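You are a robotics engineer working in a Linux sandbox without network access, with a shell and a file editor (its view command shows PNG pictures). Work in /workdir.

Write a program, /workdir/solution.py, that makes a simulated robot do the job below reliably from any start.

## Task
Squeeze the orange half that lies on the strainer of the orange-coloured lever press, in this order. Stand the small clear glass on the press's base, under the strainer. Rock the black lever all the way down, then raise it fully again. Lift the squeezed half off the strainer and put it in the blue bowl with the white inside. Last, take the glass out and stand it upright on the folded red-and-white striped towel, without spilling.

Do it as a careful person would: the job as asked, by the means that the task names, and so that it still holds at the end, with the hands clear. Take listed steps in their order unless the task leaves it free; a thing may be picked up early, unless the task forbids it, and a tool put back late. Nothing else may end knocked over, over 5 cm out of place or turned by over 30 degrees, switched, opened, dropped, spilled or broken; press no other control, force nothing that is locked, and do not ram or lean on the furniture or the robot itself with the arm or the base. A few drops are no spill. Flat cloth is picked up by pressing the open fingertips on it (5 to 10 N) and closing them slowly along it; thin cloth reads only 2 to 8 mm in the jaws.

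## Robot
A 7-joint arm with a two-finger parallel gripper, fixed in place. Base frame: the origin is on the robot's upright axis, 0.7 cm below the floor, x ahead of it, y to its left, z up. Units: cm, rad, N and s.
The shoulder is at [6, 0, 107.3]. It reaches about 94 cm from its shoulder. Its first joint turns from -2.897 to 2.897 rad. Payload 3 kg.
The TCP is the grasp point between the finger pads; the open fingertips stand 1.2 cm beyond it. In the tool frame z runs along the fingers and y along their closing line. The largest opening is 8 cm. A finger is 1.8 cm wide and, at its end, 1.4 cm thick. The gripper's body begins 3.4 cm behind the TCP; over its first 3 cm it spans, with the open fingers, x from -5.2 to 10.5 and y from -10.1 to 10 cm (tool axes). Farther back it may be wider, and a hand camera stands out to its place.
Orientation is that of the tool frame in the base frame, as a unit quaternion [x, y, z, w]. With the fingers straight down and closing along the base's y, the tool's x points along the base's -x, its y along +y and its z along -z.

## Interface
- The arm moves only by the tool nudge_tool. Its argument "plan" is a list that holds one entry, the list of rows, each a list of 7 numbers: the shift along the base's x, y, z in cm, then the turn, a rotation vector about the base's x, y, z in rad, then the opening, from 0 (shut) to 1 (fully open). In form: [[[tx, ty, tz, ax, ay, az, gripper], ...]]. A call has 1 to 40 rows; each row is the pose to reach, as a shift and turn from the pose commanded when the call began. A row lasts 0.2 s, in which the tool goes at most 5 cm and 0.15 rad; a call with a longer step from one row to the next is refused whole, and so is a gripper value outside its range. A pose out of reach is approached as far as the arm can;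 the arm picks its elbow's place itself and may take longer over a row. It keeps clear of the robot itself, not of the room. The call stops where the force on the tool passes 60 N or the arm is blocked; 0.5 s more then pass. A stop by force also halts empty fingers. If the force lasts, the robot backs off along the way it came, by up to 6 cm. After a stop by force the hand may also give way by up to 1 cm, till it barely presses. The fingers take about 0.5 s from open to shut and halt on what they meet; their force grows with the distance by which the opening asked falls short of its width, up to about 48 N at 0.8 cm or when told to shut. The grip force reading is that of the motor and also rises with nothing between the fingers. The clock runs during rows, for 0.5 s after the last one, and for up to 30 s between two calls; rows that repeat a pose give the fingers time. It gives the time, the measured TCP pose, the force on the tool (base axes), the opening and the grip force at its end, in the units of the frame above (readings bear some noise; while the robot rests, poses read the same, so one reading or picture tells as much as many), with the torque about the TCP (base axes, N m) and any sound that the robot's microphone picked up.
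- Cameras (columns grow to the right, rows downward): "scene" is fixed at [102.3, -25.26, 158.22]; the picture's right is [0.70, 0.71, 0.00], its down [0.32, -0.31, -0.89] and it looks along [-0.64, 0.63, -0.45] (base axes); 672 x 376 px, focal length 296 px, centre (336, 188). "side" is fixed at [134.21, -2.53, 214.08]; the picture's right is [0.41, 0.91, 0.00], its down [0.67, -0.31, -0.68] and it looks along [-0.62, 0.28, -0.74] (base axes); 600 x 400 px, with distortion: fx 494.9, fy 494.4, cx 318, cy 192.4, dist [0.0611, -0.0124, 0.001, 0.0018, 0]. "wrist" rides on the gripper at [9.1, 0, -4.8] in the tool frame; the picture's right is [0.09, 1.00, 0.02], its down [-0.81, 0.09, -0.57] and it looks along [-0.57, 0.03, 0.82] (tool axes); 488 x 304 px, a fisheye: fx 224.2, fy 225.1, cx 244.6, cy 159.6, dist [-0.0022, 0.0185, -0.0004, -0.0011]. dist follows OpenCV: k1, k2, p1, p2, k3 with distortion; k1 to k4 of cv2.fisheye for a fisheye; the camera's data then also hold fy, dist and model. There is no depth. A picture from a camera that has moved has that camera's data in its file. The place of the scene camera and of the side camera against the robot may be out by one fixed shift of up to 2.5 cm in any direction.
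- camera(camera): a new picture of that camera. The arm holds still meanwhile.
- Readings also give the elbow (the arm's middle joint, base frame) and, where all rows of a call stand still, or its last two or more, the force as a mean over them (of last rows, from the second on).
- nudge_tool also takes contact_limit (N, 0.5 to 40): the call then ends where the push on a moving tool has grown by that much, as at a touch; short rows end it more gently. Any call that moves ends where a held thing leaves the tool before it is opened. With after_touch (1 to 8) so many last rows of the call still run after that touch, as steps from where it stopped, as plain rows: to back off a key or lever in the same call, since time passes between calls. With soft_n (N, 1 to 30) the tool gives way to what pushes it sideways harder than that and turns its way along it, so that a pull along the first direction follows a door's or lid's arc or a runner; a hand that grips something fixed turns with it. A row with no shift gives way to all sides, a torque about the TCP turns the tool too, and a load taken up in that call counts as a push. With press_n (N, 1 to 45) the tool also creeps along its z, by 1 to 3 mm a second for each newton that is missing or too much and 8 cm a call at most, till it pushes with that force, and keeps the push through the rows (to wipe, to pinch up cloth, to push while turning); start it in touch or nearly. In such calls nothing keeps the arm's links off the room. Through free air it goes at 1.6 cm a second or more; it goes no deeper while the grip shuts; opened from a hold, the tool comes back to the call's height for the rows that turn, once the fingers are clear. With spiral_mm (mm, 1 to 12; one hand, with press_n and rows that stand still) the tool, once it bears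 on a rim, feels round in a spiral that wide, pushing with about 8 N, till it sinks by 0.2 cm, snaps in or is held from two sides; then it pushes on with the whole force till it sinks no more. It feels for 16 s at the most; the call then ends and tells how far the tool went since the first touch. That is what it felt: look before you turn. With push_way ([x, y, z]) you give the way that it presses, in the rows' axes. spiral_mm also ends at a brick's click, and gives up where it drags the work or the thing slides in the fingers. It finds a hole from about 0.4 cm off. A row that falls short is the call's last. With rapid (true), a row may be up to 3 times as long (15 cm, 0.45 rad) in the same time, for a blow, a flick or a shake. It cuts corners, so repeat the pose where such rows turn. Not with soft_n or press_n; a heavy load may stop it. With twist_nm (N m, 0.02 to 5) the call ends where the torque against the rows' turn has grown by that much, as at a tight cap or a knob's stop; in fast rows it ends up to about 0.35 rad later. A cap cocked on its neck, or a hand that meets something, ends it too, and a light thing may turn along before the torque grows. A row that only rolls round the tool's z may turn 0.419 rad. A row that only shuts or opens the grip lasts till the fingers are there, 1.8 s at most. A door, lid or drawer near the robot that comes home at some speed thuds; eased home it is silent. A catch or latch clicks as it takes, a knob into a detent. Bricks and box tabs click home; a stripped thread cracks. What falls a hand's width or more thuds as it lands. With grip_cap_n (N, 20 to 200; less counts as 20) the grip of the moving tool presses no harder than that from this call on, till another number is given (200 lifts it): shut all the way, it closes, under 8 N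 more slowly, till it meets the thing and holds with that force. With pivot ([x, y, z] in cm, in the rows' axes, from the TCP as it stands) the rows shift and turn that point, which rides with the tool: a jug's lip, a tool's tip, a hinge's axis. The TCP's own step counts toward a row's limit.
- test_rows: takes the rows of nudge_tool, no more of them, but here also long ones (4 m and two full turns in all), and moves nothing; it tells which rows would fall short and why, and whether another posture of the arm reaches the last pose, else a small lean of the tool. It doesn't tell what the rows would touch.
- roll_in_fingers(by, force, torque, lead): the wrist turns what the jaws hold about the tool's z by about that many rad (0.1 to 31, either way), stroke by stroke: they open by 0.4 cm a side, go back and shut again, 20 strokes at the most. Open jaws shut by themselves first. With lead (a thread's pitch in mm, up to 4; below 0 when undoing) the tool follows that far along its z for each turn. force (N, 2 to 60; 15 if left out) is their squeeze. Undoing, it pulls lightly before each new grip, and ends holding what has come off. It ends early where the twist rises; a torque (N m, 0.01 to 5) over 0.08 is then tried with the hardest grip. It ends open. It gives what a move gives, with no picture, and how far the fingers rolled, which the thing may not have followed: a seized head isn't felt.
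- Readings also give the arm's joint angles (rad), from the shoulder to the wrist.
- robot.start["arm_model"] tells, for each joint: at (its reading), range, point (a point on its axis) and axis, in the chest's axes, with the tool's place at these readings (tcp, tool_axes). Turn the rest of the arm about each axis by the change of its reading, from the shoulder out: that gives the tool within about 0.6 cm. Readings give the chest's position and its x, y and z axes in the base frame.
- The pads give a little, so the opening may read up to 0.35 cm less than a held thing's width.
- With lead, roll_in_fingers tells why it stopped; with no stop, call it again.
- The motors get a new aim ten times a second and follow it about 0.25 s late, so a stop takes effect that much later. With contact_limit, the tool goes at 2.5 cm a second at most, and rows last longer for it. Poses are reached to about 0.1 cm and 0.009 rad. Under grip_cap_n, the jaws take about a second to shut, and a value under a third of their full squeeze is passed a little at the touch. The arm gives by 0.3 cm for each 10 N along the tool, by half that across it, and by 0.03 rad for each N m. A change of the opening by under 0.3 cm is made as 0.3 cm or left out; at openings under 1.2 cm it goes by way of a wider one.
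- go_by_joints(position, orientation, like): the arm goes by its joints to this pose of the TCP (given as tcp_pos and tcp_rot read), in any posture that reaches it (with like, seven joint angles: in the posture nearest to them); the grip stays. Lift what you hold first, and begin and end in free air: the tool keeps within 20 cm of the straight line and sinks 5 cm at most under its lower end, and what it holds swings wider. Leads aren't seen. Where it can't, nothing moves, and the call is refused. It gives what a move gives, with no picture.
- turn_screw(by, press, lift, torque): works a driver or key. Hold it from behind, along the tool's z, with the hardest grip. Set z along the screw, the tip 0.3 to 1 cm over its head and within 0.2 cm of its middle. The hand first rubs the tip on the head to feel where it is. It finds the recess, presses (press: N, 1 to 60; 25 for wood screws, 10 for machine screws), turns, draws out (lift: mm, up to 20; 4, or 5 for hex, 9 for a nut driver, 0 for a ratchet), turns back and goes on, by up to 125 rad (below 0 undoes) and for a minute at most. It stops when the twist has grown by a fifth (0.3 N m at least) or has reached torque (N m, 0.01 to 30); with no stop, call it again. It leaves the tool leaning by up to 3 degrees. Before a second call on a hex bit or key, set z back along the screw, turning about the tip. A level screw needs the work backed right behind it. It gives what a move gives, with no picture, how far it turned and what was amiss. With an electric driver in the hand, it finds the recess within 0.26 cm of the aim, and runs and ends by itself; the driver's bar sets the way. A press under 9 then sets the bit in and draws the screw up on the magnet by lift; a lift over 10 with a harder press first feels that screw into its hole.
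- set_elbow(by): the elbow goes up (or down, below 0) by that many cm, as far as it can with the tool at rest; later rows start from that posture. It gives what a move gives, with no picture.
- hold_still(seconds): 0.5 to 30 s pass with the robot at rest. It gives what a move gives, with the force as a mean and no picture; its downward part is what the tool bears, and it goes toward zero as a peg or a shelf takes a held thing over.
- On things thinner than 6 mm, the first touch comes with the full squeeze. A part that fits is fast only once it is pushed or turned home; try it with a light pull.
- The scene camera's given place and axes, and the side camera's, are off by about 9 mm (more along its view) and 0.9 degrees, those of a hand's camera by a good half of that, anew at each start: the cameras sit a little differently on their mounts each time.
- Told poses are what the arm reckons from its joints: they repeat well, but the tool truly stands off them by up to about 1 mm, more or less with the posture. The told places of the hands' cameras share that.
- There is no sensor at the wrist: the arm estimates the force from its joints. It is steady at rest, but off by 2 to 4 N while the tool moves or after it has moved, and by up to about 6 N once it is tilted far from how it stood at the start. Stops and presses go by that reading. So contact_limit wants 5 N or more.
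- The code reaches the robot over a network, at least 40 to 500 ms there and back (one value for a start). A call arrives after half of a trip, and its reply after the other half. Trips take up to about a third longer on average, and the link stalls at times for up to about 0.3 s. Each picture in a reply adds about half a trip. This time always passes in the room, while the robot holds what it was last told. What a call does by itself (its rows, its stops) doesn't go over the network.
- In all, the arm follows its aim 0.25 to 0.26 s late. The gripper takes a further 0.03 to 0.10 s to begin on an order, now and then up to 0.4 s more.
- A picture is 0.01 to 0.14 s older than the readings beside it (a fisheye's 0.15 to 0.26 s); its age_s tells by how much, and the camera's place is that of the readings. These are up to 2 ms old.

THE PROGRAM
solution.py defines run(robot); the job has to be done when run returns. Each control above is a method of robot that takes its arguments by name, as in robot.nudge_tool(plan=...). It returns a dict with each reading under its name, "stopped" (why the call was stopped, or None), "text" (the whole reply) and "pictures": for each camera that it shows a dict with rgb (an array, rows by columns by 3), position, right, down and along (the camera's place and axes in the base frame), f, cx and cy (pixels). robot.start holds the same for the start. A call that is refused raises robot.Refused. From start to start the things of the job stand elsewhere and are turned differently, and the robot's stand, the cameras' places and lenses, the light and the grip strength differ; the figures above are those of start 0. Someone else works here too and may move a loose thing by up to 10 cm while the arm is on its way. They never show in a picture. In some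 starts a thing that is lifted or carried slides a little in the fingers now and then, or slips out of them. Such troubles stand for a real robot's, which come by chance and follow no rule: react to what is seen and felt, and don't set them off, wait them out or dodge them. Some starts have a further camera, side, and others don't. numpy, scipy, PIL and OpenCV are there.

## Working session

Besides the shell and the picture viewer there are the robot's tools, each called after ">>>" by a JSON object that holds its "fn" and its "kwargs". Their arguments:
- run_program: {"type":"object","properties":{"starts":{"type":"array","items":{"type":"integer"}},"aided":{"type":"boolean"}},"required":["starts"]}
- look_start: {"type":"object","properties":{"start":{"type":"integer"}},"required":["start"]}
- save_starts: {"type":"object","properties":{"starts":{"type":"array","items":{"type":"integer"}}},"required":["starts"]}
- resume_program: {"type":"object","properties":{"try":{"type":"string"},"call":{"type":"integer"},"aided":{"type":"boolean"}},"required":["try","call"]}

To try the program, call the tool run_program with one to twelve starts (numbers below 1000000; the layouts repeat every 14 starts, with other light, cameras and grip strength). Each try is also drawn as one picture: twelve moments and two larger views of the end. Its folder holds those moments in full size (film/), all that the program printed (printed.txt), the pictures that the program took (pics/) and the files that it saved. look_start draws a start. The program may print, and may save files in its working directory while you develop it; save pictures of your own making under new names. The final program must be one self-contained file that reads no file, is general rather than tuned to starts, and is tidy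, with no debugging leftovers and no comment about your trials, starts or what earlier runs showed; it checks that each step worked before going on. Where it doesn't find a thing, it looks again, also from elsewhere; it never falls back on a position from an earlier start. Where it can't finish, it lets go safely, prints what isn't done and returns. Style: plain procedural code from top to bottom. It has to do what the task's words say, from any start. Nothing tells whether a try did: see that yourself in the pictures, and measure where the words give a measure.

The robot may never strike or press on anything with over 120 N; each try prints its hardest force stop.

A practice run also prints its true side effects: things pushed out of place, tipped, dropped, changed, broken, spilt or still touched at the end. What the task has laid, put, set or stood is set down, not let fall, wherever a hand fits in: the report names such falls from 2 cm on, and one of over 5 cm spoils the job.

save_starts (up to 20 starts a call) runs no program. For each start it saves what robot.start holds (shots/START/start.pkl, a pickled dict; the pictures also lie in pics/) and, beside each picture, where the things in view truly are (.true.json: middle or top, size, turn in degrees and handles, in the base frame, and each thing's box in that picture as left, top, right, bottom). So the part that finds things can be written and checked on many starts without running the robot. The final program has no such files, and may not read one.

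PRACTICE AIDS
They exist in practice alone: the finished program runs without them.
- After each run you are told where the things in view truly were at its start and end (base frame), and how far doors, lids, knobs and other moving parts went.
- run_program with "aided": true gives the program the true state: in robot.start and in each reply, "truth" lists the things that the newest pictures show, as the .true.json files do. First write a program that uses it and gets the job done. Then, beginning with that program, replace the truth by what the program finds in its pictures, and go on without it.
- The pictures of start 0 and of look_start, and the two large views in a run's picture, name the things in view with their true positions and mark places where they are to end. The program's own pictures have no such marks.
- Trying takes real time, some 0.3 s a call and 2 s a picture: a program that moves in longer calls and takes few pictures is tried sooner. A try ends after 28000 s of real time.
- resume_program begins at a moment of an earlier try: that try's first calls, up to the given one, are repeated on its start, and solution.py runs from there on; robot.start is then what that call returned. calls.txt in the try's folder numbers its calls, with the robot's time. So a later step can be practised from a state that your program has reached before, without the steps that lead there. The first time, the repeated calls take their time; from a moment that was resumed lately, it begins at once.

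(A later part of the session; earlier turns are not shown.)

View /workdir/runs/043_start308/film.png

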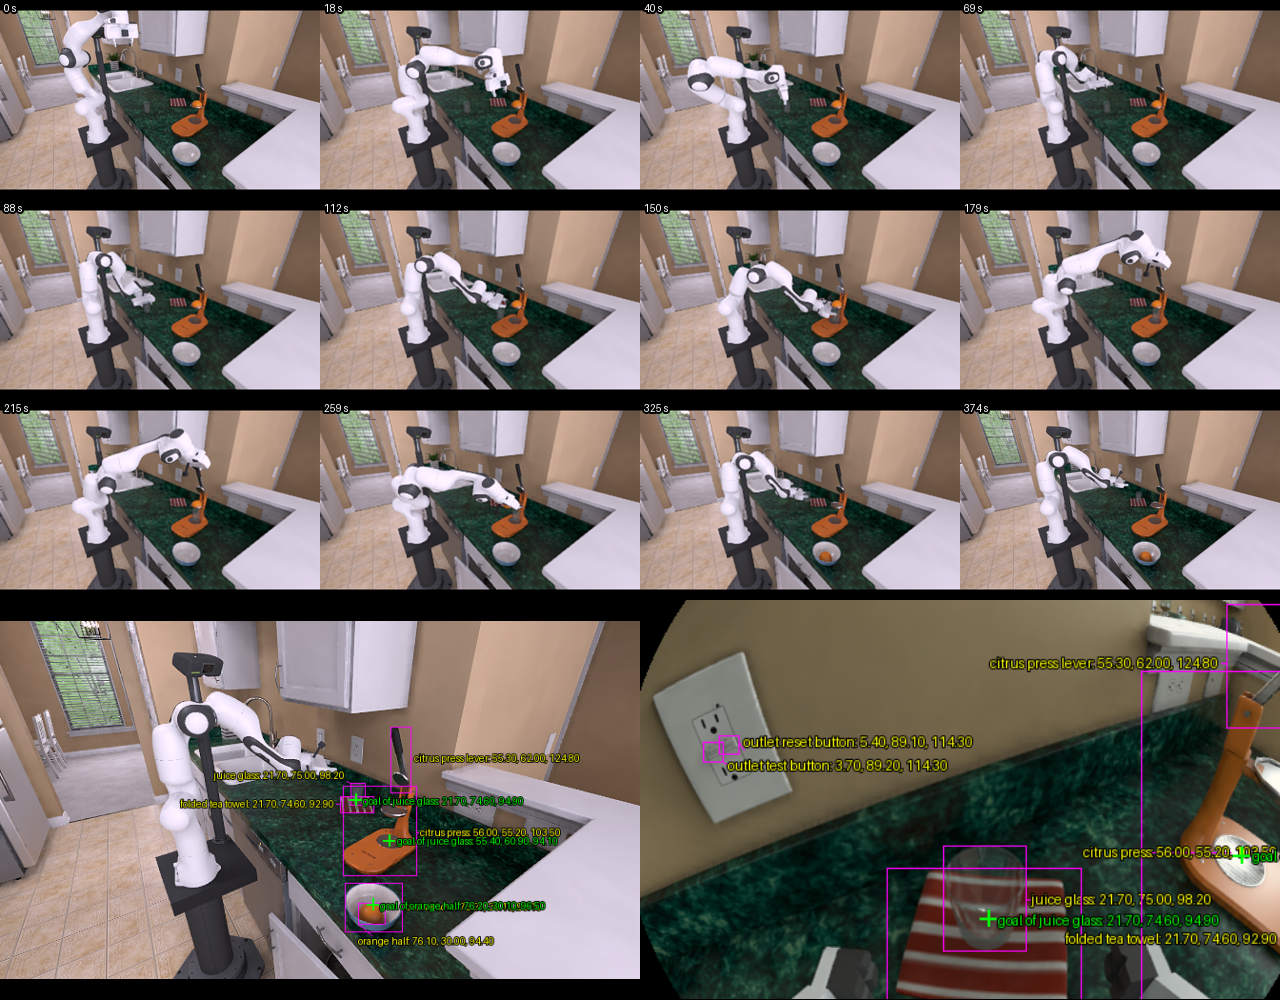

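>>> {"fn": "run_program", "kwargs": {"starts": [312,313,20417,88123,150926,271835,314166,424249,577215,662613,808086,999331]}}

```text
start 312: the program ran to its end; ended at 355 s after 177 calls; force stops 0; side effects: none; picture: runs/044_start312/film.png
truly, at the start (base frame, cm): juice glass middle [65.7, -23.4, 94.9], turned -36.0 degrees; citrus press stand top [61.3, -59.7, 92.6], turned -129.0 degrees; citrus press lever middle [62.2, -60.5, 123.4], turned to -62.0 degrees (shut -62.0, open 0.0); orange half middle [61.6, -59.9, 107.6], turned -39.0 degrees; cereal bowl middle [33.7, -85.1, 93.6], turned -104.0 degrees; folded tea towel middle [88.0, -34.4, 91.5], turned 132.0 degrees
truly, at the end (base frame, cm): juice glass middle [87.8, -35.0, 96.6], turned 20.0 degrees; citrus press stand top [61.4, -59.7, 92.6], turned -130.0 degrees; citrus press lever middle [62.2, -60.4, 123.4], turned to -62.0 degrees (shut -62.0, open 0.0); orange half middle [33.5, -85.0, 93.0], turned -75.0 degrees; cereal bowl middle [33.7, -85.1, 93.6], turned -105.0 degrees; folded tea towel middle [88.0, -34.4, 91.5], turned 132.0 degrees; dishwasher cycle button middle [64.4, -5.6, 80.3], slid to -0.0 (shut 0.0, open 0.3); outlet reset button middle [114.6, -44.8, 112.9], slid to -0.0 (shut 0.0, open 0.2); outlet test button middle [115.9, -43.7, 112.9], slid to -0.0 (shut 0.0, open 0.2); dishwasher start button middle [55.6, -13.7, 80.3], slid to -0.0 (shut 0.0, open 0.3); citrus press middle [57.0, -56.0, 102.1], turned -130.0 degrees
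truly, parts that move: citrus press lever turns from -62 (shut) to 0 (open) degrees: -62 at the start, -62 to -0 on the way, -62 at the end; flatware drawer slides from 0 (shut) to 440 (open) mm: 0 at the start, 0 to 0 on the way, 0 at the end; dishwasher start button slides from 0 (shut) to 3 (open) mm: -0 at the start, -0 to -0 on the way, -0 at the end; dishwasher cycle button slides from 0 (shut) to 3 (open) mm: -0 at the start, -0 to -0 on the way, -0 at the end; outlet reset button slides from 0 (shut) to 2 (open) mm: -0 at the start, -0 to -0 on the way, -0 at the end; outlet test button slides from 0 (shut) to 2 (open) mm: -0 at the start, -0 to -0 on the way, -0 at the end
Done.

start 313: the program ran to its end; ended at 275 s after 141 calls; force stops 0; side effects: none; picture: runs/044_start313/film.png
truly, at the start (base frame, cm): juice glass middle [63.2, -27.1, 94.9], turned -125.0 degrees; citrus press stand top [55.2, -48.8, 92.4], turned -139.0 degrees; citrus press lever middle [55.9, -49.6, 123.2], turned to -62.0 degrees (shut -62.0, open 0.0); orange half middle [55.4, -49.0, 107.4], turned -49.0 degrees; cereal bowl middle [31.1, -69.9, 93.4], turned 70.0 degrees; folded tea towel middle [86.0, -33.7, 91.3], turned -92.0 degrees
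truly, at the end (base frame, cm): juice glass middle [85.3, -33.4, 96.6], turned -112.0 degrees; citrus press stand top [55.2, -48.8, 92.4], turned -139.0 degrees; citrus press lever middle [56.0, -49.6, 123.2], turned to -62.0 degrees (shut -62.0, open 0.0); orange half middle [31.1, -70.0, 92.8], turned -110.0 degrees; cereal bowl middle [31.1, -69.9, 93.4], turned 70.0 degrees; folded tea towel middle [86.0, -33.7, 91.3], turned -92.0 degrees; citrus press middle [51.5, -44.4, 101.8], turned -139.0 degrees; outlet reset button middle [117.6, -23.7, 112.6], slid to -0.0 (shut 0.0, open 0.2); outlet test button middle [118.6, -22.4, 112.6], slid to -0.0 (shut 0.0, open 0.2)
truly, parts that move: citrus press lever turns from -62 (shut) to 0 (open) degrees: -62 at the start, -62 to 0 on the way, -62 at the end; flatware drawer slides from 0 (shut) to 440 (open) mm: 0 at the start, 0 to 0 on the way, 0 at the end; outlet reset button slides from 0 (shut) to 2 (open) mm: -0 at the start, -0 to -0 on the way, -0 at the end; outlet test button slides from 0 (shut) to 2 (open) mm: -0 at the start, -0 to -0 on the way, -0 at the end
Done.

start 20417: the program ran to its end; ended at 290 s after 141 calls; force stops 0; side effects: none; picture: runs/044_start20417/film.png
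truly, at the start (base frame, cm): juice glass middle [63.2, -27.1, 94.9], turned -125.0 degrees; citrus press stand top [55.2, -48.8, 92.4], turned -139.0 degrees; citrus press lever middle [55.9, -49.6, 123.2], turned to -62.0 degrees (shut -62.0, open 0.0); orange half middle [55.4, -49.0, 107.4], turned -49.0 degrees; cereal bowl middle [31.1, -69.9, 93.4], turned 70.0 degrees; folded tea towel middle [86.0, -33.7, 91.3], turned -92.0 degrees
truly, at the end (base frame, cm): juice glass middle [85.4, -33.3, 96.6], turned -112.0 degrees; citrus press stand top [55.2, -48.8, 92.4], turned -139.0 degrees; citrus press lever middle [55.9, -49.6, 123.2], turned to -62.0 degrees (shut -62.0, open 0.0); orange half middle [31.3, -70.0, 92.8], turned -111.0 degrees; cereal bowl middle [31.3, -70.0, 93.4], turned 70.0 degrees; folded tea towel middle [86.0, -33.7, 91.3], turned -92.0 degrees; citrus press middle [51.4, -44.5, 101.8], turned -139.0 degrees; outlet reset button middle [117.6, -23.7, 112.6], slid to -0.0 (shut 0.0, open 0.2); outlet test button middle [118.6, -22.4, 112.6], slid to -0.0 (shut 0.0, open 0.2)
truly, parts that move: citrus press lever turns from -62 (shut) to 0 (open) degrees: -62 at the start, -62 to 0 on the way, -62 at the end; flatware drawer slides from 0 (shut) to 440 (open) mm: 0 at the start, 0 to 0 on the way, 0 at the end; dishwasher start button slides from 0 (shut) to 3 (open) mm: -0 at the start, -0 to -0 on the way, -0 at the end; dishwasher cycle button slides from 0 (shut) to 3 (open) mm: -0 at the start, -0 to -0 on the way, -0 at the end; outlet reset button slides from 0 (shut) to 2 (open) mm: -0 at the start, -0 to -0 on the way, -0 at the end; outlet test button slides from 0 (shut) to 2 (open) mm: -0 at the start, -0 to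 -0 on the way, -0 at the end
Done.

start 88123: the program ran to its end; ended at 276 s after 139 calls; force stops 0; side effects: none; picture: runs/044_start88123/film.png
truly, at the start (base frame, cm): juice glass middle [46.8, 9.5, 94.7], turned 1.0 degrees; citrus press stand top [75.4, -9.2, 92.5], turned -76.0 degrees; citrus press lever middle [76.5, -8.9, 123.3], turned to -62.0 degrees (shut -62.0, open 0.0); orange half middle [75.7, -9.1, 107.5], turned 14.0 degrees; cereal bowl middle [59.4, -33.9, 93.5], turned 101.0 degrees; folded tea towel middle [77.7, 23.1, 91.4], turned 31.0 degrees
truly, at the end (base frame, cm): juice glass middle [76.9, 22.8, 96.4], turned 42.0 degrees; citrus press stand top [75.4, -9.1, 92.5], turned -77.0 degrees; citrus press lever middle [76.5, -8.8, 123.3], turned to -62.0 degrees (shut -62.0, open 0.0); orange half middle [59.6, -33.8, 92.9], turned -52.0 degrees; cereal bowl middle [59.5, -33.7, 93.5], turned 101.0 degrees; folded tea towel middle [77.7, 23.1, 91.4], turned 31.0 degrees; citrus press middle [69.8, -10.4, 101.9], turned -77.0 degrees
truly, parts that move: citrus press lever turns from -62 (shut) to 0 (open) degrees: -62 at the start, -62 to -0 on the way, -62 at the end; flatware drawer slides from 0 (shut) to 440 (open) mm: 0 at the start, 0 to 0 on the way, 0 at the end; dishwasher start button slides from 0 (shut) to 3 (open) mm: -0 at the start, -0 to -0 on the way, -0 at the end
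Done.

start 150926: the program ran to its end; ended at 322 s after 169 calls; force stops 0; side effects: none; picture: runs/044_start150926/film.png
truly, at the start (base frame, cm): juice glass middle [30.8, 23.4, 96.0], turned -166.0 degrees; citrus press stand top [61.4, 30.0, 93.8], turned -31.0 degrees; citrus press lever middle [62.0, 31.0, 124.5], turned to -62.0 degrees (shut -62.0, open 0.0); orange half middle [61.6, 30.3, 108.7], turned 59.0 degrees; cereal bowl middle [80.4, 14.7, 94.8], turned -50.0 degrees; folded tea towel middle [44.5, 58.1, 92.6], turned -179.0 degrees
truly, at the end (base frame, cm): juice glass middle [44.8, 58.3, 97.7], turned -97.0 degrees; citrus press stand top [61.4, 30.0, 93.8], turned -31.0 degrees; citrus press lever middle [62.0, 31.0, 124.5], turned to -62.0 degrees (shut -62.0, open 0.0); orange half middle [80.4, 14.7, 94.1], turned 32.0 degrees; cereal bowl middle [80.4, 14.7, 94.8], turned -50.0 degrees; folded tea towel middle [44.5, 58.1, 92.6], turned -179.0 degrees; outlet reset button middle [48.1, 84.1, 114.0], slid to -0.0 (shut 0.0, open 0.2); outlet test button middle [46.7, 85.2, 114.0], slid to -0.0 (shut 0.0, open 0.2); citrus press middle [58.5, 25.1, 103.2], turned -31.0 degrees; dishwasher cycle button middle [17.2, 28.4, 81.4], slid to -0.0 (shut 0.0, open 0.3)
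truly, parts that move: citrus press lever turns from -62 (shut) to 0 (open) degrees: -62 at the start, -62 to 0 on the way, -62 at the end; dishwasher start button slides from 0 (shut) to 3 (open) mm: -0 at the start, -0 to -0 on the way, -0 at the end; dishwasher cycle button slides from 0 (shut) to 3 (open) mm: -0 at the start, -0 to -0 on the way, -0 at the end; flatware drawer slides from 0 (shut) to 440 (open) mm: 0 at the start, 0 to 0 on the way, 0 at the end; outlet reset button slides from 0 (shut) to 2 (open) mm: -0 at the start, -0 to -0 on the way, -0 at the end; outlet test button slides from 0 (shut) to 2 (open) mm: -0 at the start, -0 to -0 on the way, -0 at the end
Done.

start 271835: the program ran to its end; ended at 384 s after 205 calls; force stops 0; side effects: none; picture: runs/044_start271835/film.png
truly, at the start (base frame, cm): juice glass middle [47.3, 49.3, 96.2], turned 136.0 degrees; citrus press stand top [56.0, 9.5, 93.4], turned -84.0 degrees; citrus press lever middle [57.1, 9.7, 124.1], turned to -62.0 degrees (shut -62.0, open 0.0); orange half middle [56.3, 9.6, 108.4], turned 6.0 degrees; cereal bowl middle [45.6, -18.0, 94.4], turned 111.0 degrees; folded tea towel middle [76.2, 30.3, 92.3], turned 0.0 degrees
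truly, at the end (base frame, cm): juice glass middle [76.6, 30.2, 97.9], turned 113.0 degrees; citrus press stand top [56.0, 9.5, 93.4], turned -84.0 degrees; citrus press lever middle [57.2, 9.7, 124.1], turned to -62.0 degrees (shut -62.0, open 0.0); orange half middle [45.6, -18.2, 93.8], turned -63.0 degrees; cereal bowl middle [45.5, -18.1, 94.4], turned 111.0 degrees; folded tea towel middle [76.2, 30.3, 92.3], turned 0.0 degrees; citrus press middle [50.3, 8.9, 102.8], turned -84.0 degrees; outlet reset button middle [84.8, 71.0, 113.6], slid to -0.0 (shut 0.0, open 0.2); outlet test button middle [84.7, 72.7, 113.6], slid to -0.0 (shut 0.0, open 0.2)
truly, parts that move: citrus press lever turns from -62 (shut) to 0 (open) degrees: -62 at the start, -62 to 0 on the way, -62 at the end; flatware drawer slides from 0 (shut) to 440 (open) mm: 0 at the start, 0 to 0 on the way, 0 at the end; outlet reset button slides from 0 (shut) to 2 (open) mm: -0 at the start, -0 to -0 on the way, -0 at the end; outlet test button slides from 0 (shut) to 2 (open) mm: -0 at the start, -0 to -0 on the way, -0 at the end
The orange half slipped out of the fingers.
Done.

start 314166: the program ran to its end; ended at 286 s after 156 calls; force stops 0; side effects: none; picture: runs/044_start314166/film.png
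truly, at the start (base frame, cm): juice glass middle [30.8, 23.4, 96.0], turned -166.0 degrees; citrus press stand top [61.4, 30.0, 93.8], turned -31.0 degrees; citrus press lever middle [62.0, 31.0, 124.5], turned to -62.0 degrees (shut -62.0, open 0.0); orange half middle [61.6, 30.3, 108.7], turned 59.0 degrees; cereal bowl middle [80.4, 14.7, 94.8], turned -50.0 degrees; folded tea towel middle [44.5, 58.1, 92.6], turned -179.0 degrees
truly, at the end (base frame, cm): juice glass middle [44.0, 57.5, 97.7], turned -78.0 degrees; citrus press stand top [61.4, 30.0, 93.8], turned -31.0 degrees; citrus press lever middle [61.9, 31.0, 124.5], turned to -62.0 degrees (shut -62.0, open 0.0); orange half middle [80.6, 14.5, 94.1], turned 32.0 degrees; cereal bowl middle [80.5, 14.6, 94.8], turned -50.0 degrees; folded tea towel middle [44.5, 58.1, 92.6], turned -179.0 degrees; outlet reset button middle [48.1, 84.1, 114.0], slid to -0.0 (shut 0.0, open 0.2); outlet test button middle [46.7, 85.2, 114.0], slid to -0.0 (shut 0.0, open 0.2); citrus press middle [58.4, 25.2, 103.2], turned -31.0 degrees; dishwasher cycle button middle [17.2, 28.4, 81.4], slid to -0.0 (shut 0.0, open 0.3); dishwasher start button middle [26.6, 20.9, 81.4], slid to -0.0 (shut 0.0, open 0.3)
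truly, parts that move: citrus press lever turns from -62 (shut) to 0 (open) degrees: -62 at the start, -62 to 0 on the way, -62 at the end; dishwasher start button slides from 0 (shut) to 3 (open) mm: -0 at the start, -0 to -0 on the way, -0 at the end; dishwasher cycle button slides from 0 (shut) to 3 (open) mm: -0 at the start, -0 to -0 on the way, -0 at the end; flatware drawer slides from 0 (shut) to 440 (open) mm: 0 at the start, 0 to 0 on the way, 0 at the end; outlet reset button slides from 0 (shut) to 2 (open) mm: -0 at the start, -0 to -0 on the way, -0 at the end; outlet test button slides from 0 (shut) to 2 (open) mm: -0 at the start, -0 to -0 on the way, -0 at the end
Done.

start 424249: the program ran to its end; ended at 310 s after 168 calls; force stops 0; side effects: none; picture: runs/044_start424249/film.png
truly, at the start (base frame, cm): juice glass middle [46.8, 9.5, 94.7], turned 1.0 degrees; citrus press stand top [75.4, -9.2, 92.5], turned -76.0 degrees; citrus press lever middle [76.5, -8.9, 123.3], turned to -62.0 degrees (shut -62.0, open 0.0); orange half middle [75.7, -9.1, 107.5], turned 14.0 degrees; cereal bowl middle [59.4, -33.9, 93.5], turned 101.0 degrees; folded tea towel middle [77.7, 23.1, 91.4], turned 31.0 degrees
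truly, at the end (base frame, cm): juice glass middle [77.2, 22.5, 96.4], turned 54.0 degrees; citrus press stand top [75.5, -9.1, 92.5], turned -77.0 degrees; citrus press lever middle [76.6, -8.8, 123.3], turned to -62.0 degrees (shut -62.0, open 0.0); orange half middle [59.4, -33.7, 92.9], turned -51.0 degrees; cereal bowl middle [59.5, -33.8, 93.5], turned 100.0 degrees; folded tea towel middle [77.7, 23.1, 91.4], turned 31.0 degrees; dishwasher start button middle [43.4, 34.7, 80.2], slid to -0.0 (shut 0.0, open 0.3); citrus press middle [70.0, -10.4, 101.9], turned -77.0 degrees; dishwasher cycle button middle [42.9, 46.7, 80.2], slid to -0.0 (shut 0.0, open 0.3)
truly, parts that move: citrus press lever turns from -62 (shut) to 0 (open) degrees: -62 at the start, -62 to 0 on the way, -62 at the end; flatware drawer slides from 0 (shut) to 440 (open) mm: 0 at the start, 0 to 0 on the way, 0 at the end; dishwasher start button slides from 0 (shut) to 3 (open) mm: -0 at the start, -0 to -0 on the way, -0 at the end; dishwasher cycle button slides from 0 (shut) to 3 (open) mm: -0 at the start, -0 to -0 on the way, -0 at the end
Done.

start 577215: the program ran to its end; ended at 339 s after 165 calls; force stops 0; side effects: none; picture: runs/044_start577215/film.png
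truly, at the start (base frame, cm): juice glass middle [34.0, 13.5, 95.1], turned 123.0 degrees; citrus press stand top [62.7, -15.4, 92.7], turned -93.0 degrees; citrus press lever middle [63.9, -15.5, 123.4], turned to -62.0 degrees (shut -62.0, open 0.0); orange half middle [63.0, -15.4, 107.6], turned -3.0 degrees; cereal bowl middle [59.3, -36.3, 93.7], turned -16.0 degrees; folded tea towel middle [71.6, 29.2, 91.5], turned -100.0 degrees
truly, at the end (base frame, cm): juice glass middle [71.1, 28.4, 96.8], turned -171.0 degrees; citrus press stand top [62.7, -15.3, 92.7], turned -93.0 degrees; citrus press lever middle [63.9, -15.4, 123.4], turned to -62.0 degrees (shut -62.0, open 0.0); orange half middle [59.3, -36.3, 93.0], turned -56.0 degrees; cereal bowl middle [59.4, -36.2, 93.7], turned -17.0 degrees; folded tea towel middle [71.6, 29.2, 91.5], turned -100.0 degrees; outlet reset button middle [88.0, 58.0, 112.9], slid to -0.0 (shut 0.0, open 0.2); outlet test button middle [87.8, 59.7, 112.9], slid to -0.0 (shut 0.0, open 0.2); dishwasher start button middle [27.8, 29.1, 80.3], slid to -0.0 (shut 0.0, open 0.3)
truly, parts that move: citrus press lever turns from -62 (shut) to 0 (open) degrees: -62 at the start, -62 to 0 on the way, -62 at the end; flatware drawer slides from 0 (shut) to 440 (open) mm: 0 at the start, 0 to 0 on the way, 0 at the end; dishwasher start button slides from 0 (shut) to 3 (open) mm: -0 at the start, -0 to -0 on the way, -0 at the end; dishwasher cycle button slides from 0 (shut) to 3 (open) mm: -0 at the start, -0 to -0 on the way, -0 at the end; outlet reset button slides from 0 (shut) to 2 (open) mm: -0 at the start, -0 to -0 on the way, -0 at the end; outlet test button slides from 0 (shut) to 2 (open) mm: -0 at the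 start, -0 to -0 on the way, -0 at the end
Done.

start 662613: the program ran to its end; ended at 265 s after 139 calls; force stops 0; side effects: none; picture: runs/044_start662613/film.png
truly, at the start (base frame, cm): juice glass middle [46.8, 9.5, 94.7], turned 1.0 degrees; citrus press stand top [75.4, -9.2, 92.5], turned -76.0 degrees; citrus press lever middle [76.5, -8.9, 123.3], turned to -62.0 degrees (shut -62.0, open 0.0); orange half middle [75.7, -9.1, 107.5], turned 14.0 degrees; cereal bowl middle [59.4, -33.9, 93.5], turned 101.0 degrees; folded tea towel middle [77.7, 23.1, 91.4], turned 31.0 degrees
truly, at the end (base frame, cm): juice glass middle [76.8, 22.6, 96.4], turned 58.0 degrees; citrus press stand top [75.4, -9.1, 92.5], turned -77.0 degrees; citrus press lever middle [76.5, -8.9, 123.3], turned to -62.0 degrees (shut -62.0, open 0.0); orange half middle [59.4, -33.8, 92.9], turned -53.0 degrees; cereal bowl middle [59.3, -33.8, 93.5], turned 101.0 degrees; folded tea towel middle [77.7, 23.1, 91.4], turned 31.0 degrees; citrus press middle [69.8, -10.4, 101.9], turned -77.0 degrees
truly, parts that move: citrus press lever turns from -62 (shut) to 0 (open) degrees: -62 at the start, -62 to 0 on the way, -62 at the end; flatware drawer slides from 0 (shut) to 440 (open) mm: 0 at the start, 0 to 0 on the way, 0 at the end; dishwasher start button slides from 0 (shut) to 3 (open) mm: -0 at the start, -0 to -0 on the way, -0 at the end; dishwasher cycle button slides from 0 (shut) to 3 (open) mm: -0 at the start, -0 to -0 on the way, -0 at the end
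Done.

start 808086: the program ran to its end; ended at 289 s after 160 calls; force stops 0; side effects: none; picture: runs/044_start808086/film.png
truly, at the start (base frame, cm): juice glass middle [30.7, 23.4, 96.0], turned -166.0 degrees; citrus press stand top [61.4, 30.1, 93.8], turned -31.0 degrees; citrus press lever middle [62.0, 31.0, 124.5], turned to -62.0 degrees (shut -62.0, open 0.0); orange half middle [61.6, 30.3, 108.7], turned 59.0 degrees; cereal bowl middle [80.4, 14.7, 94.8], turned -50.0 degrees; folded tea towel middle [44.5, 58.1, 92.6], turned -179.0 degrees
truly, at the end (base frame, cm): juice glass middle [44.2, 57.7, 97.7], turned -88.0 degrees; citrus press stand top [61.4, 30.1, 93.8], turned -31.0 degrees; citrus press lever middle [62.0, 31.0, 124.5], turned to -62.0 degrees (shut -62.0, open 0.0); orange half middle [80.2, 14.6, 94.1], turned 32.0 degrees; cereal bowl middle [80.4, 14.7, 94.8], turned -50.0 degrees; folded tea towel middle [44.5, 58.1, 92.6], turned -179.0 degrees; outlet reset button middle [48.0, 84.1, 114.0], slid to -0.0 (shut 0.0, open 0.2); outlet test button middle [46.7, 85.2, 114.0], slid to -0.0 (shut 0.0, open 0.2); citrus press middle [58.5, 25.2, 103.2], turned -31.0 degrees; dishwasher cycle button middle [17.2, 28.4, 81.4], slid to -0.0 (shut 0.0, open 0.3)
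truly, parts that move: citrus press lever turns from -62 (shut) to 0 (open) degrees: -62 at the start, -62 to -0 on the way, -62 at the end; dishwasher start button slides from 0 (shut) to 3 (open) mm: -0 at the start, -0 to -0 on the way, -0 at the end; dishwasher cycle button slides from 0 (shut) to 3 (open) mm: -0 at the start, -0 to -0 on the way, -0 at the end; flatware drawer slides from 0 (shut) to 440 (open) mm: 0 at the start, 0 to 0 on the way, 0 at the end; outlet reset button slides from 0 (shut) to 2 (open) mm: -0 at the start, -0 to -0 on the way, -0 at the end; outlet test button slides from 0 (shut) to 2 (open) mm: -0 at the start, -0 to -0 on the way, -0 at the end
Done.

start 999331: the program ran to its end; ended at 307 s after 151 calls; force stops 0; side effects: none; picture: runs/044_start999331/film.png
truly, at the start (base frame, cm): juice glass middle [47.3, 49.3, 96.2], turned 136.0 degrees; citrus press stand top [56.0, 9.5, 93.4], turned -84.0 degrees; citrus press lever middle [57.1, 9.7, 124.1], turned to -62.0 degrees (shut -62.0, open 0.0); orange half middle [56.3, 9.6, 108.4], turned 6.0 degrees; cereal bowl middle [45.6, -18.0, 94.4], turned 111.0 degrees; folded tea towel middle [76.2, 30.3, 92.3], turned 0.0 degrees
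truly, at the end (base frame, cm): juice glass middle [75.3, 30.1, 97.9], turned 112.0 degrees; citrus press stand top [56.0, 9.5, 93.4], turned -84.0 degrees; citrus press lever middle [57.2, 9.7, 124.1], turned to -62.0 degrees (shut -62.0, open 0.0); orange half middle [45.6, -18.2, 93.8], turned -45.0 degrees; cereal bowl middle [45.6, -18.0, 94.4], turned 110.0 degrees; folded tea towel middle [76.2, 30.3, 92.3], turned 0.0 degrees; citrus press middle [50.4, 8.9, 102.8], turned -84.0 degrees; outlet reset button middle [84.8, 71.0, 113.6], slid to -0.0 (shut 0.0, open 0.2); outlet test button middle [84.7, 72.7, 113.6], slid to -0.0 (shut 0.0, open 0.2)
truly, parts that move: citrus press lever turns from -62 (shut) to 0 (open) degrees: -62 at the start, -62 to -0 on the way, -62 at the end; flatware drawer slides from 0 (shut) to 440 (open) mm: 0 at the start, 0 to 0 on the way, 0 at the end; dishwasher start button slides from 0 (shut) to 3 (open) mm: -0 at the start, -0 to -0 on the way, -0 at the end; outlet reset button slides from 0 (shut) to 2 (open) mm: -0 at the start, -0 to -0 on the way, -0 at the end; outlet test button slides from 0 (shut) to 2 (open) mm: -0 at the start, -0 to -0 on the way, -0 at the end
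Done.
```

```bash
cd /workdir; cmp solution.py runs/044_start999331/solution.py && cmp solution.py runs/043_start300/solution.py && echo same; grep -n "^import\|^from" solution.py; grep -n "#" solution.py | grep -v "# ----" | cut -c1-150; grep -n -i -E "trial|practice|debug|truth|earlier run|start [0-9]|open\(|sleep|/workdir" solution.py; cat runs/04[34]_*/printed.txt | sort | uniq -c
```

```text
same
6:import itertools
8:import cv2
9:import numpy as np
10:from scipy import ndimage, optimize
11:from scipy.spatial.transform import Rotation
19:# The arm with all joints at zero, from the shoulder.
25:# Balls that cover the arm (link, x, y, z, radius) and, in the tool's axes, the hand (x, y, z, radius).
38:# The press in its own frame: origin on the middle of the grate, x to the right, y toward the column.
48:# A typical glass; its radii go with its height, which is measured.
50:# Worktops are about this high. It only seeds the measurement.
53:# Looks over the counter: the spot (right of the press, back from the edge), then swing, distance, dip, camera up.
57:# Steps by which the hand nears the glass: so far back from it, so far above it.
699:        # The near side of the base is outlined by its lower edge, the far side by its upper one.
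1164:        # A glass that has slipped out stands somewhere under the hand, so the hand must not sink.
1257:            # Fingers that have slid past the handle would hook under it on the way up.
     24 Done.
      1 The glass slipped out of the fingers.
      1 The orange half slipped out of the fingers.
```

View /workdir/runs/044_start271835/film.png

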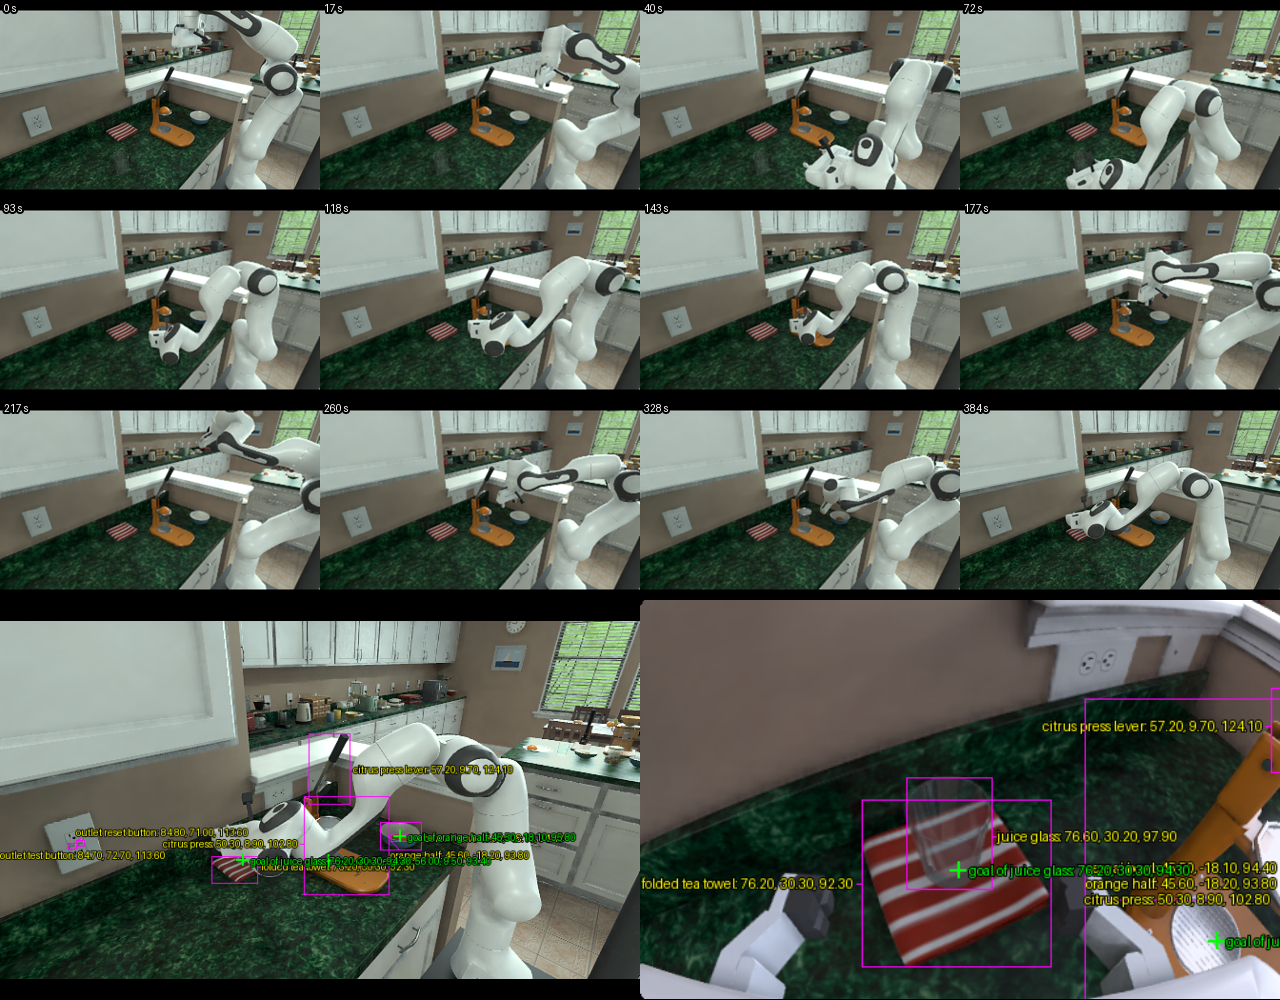

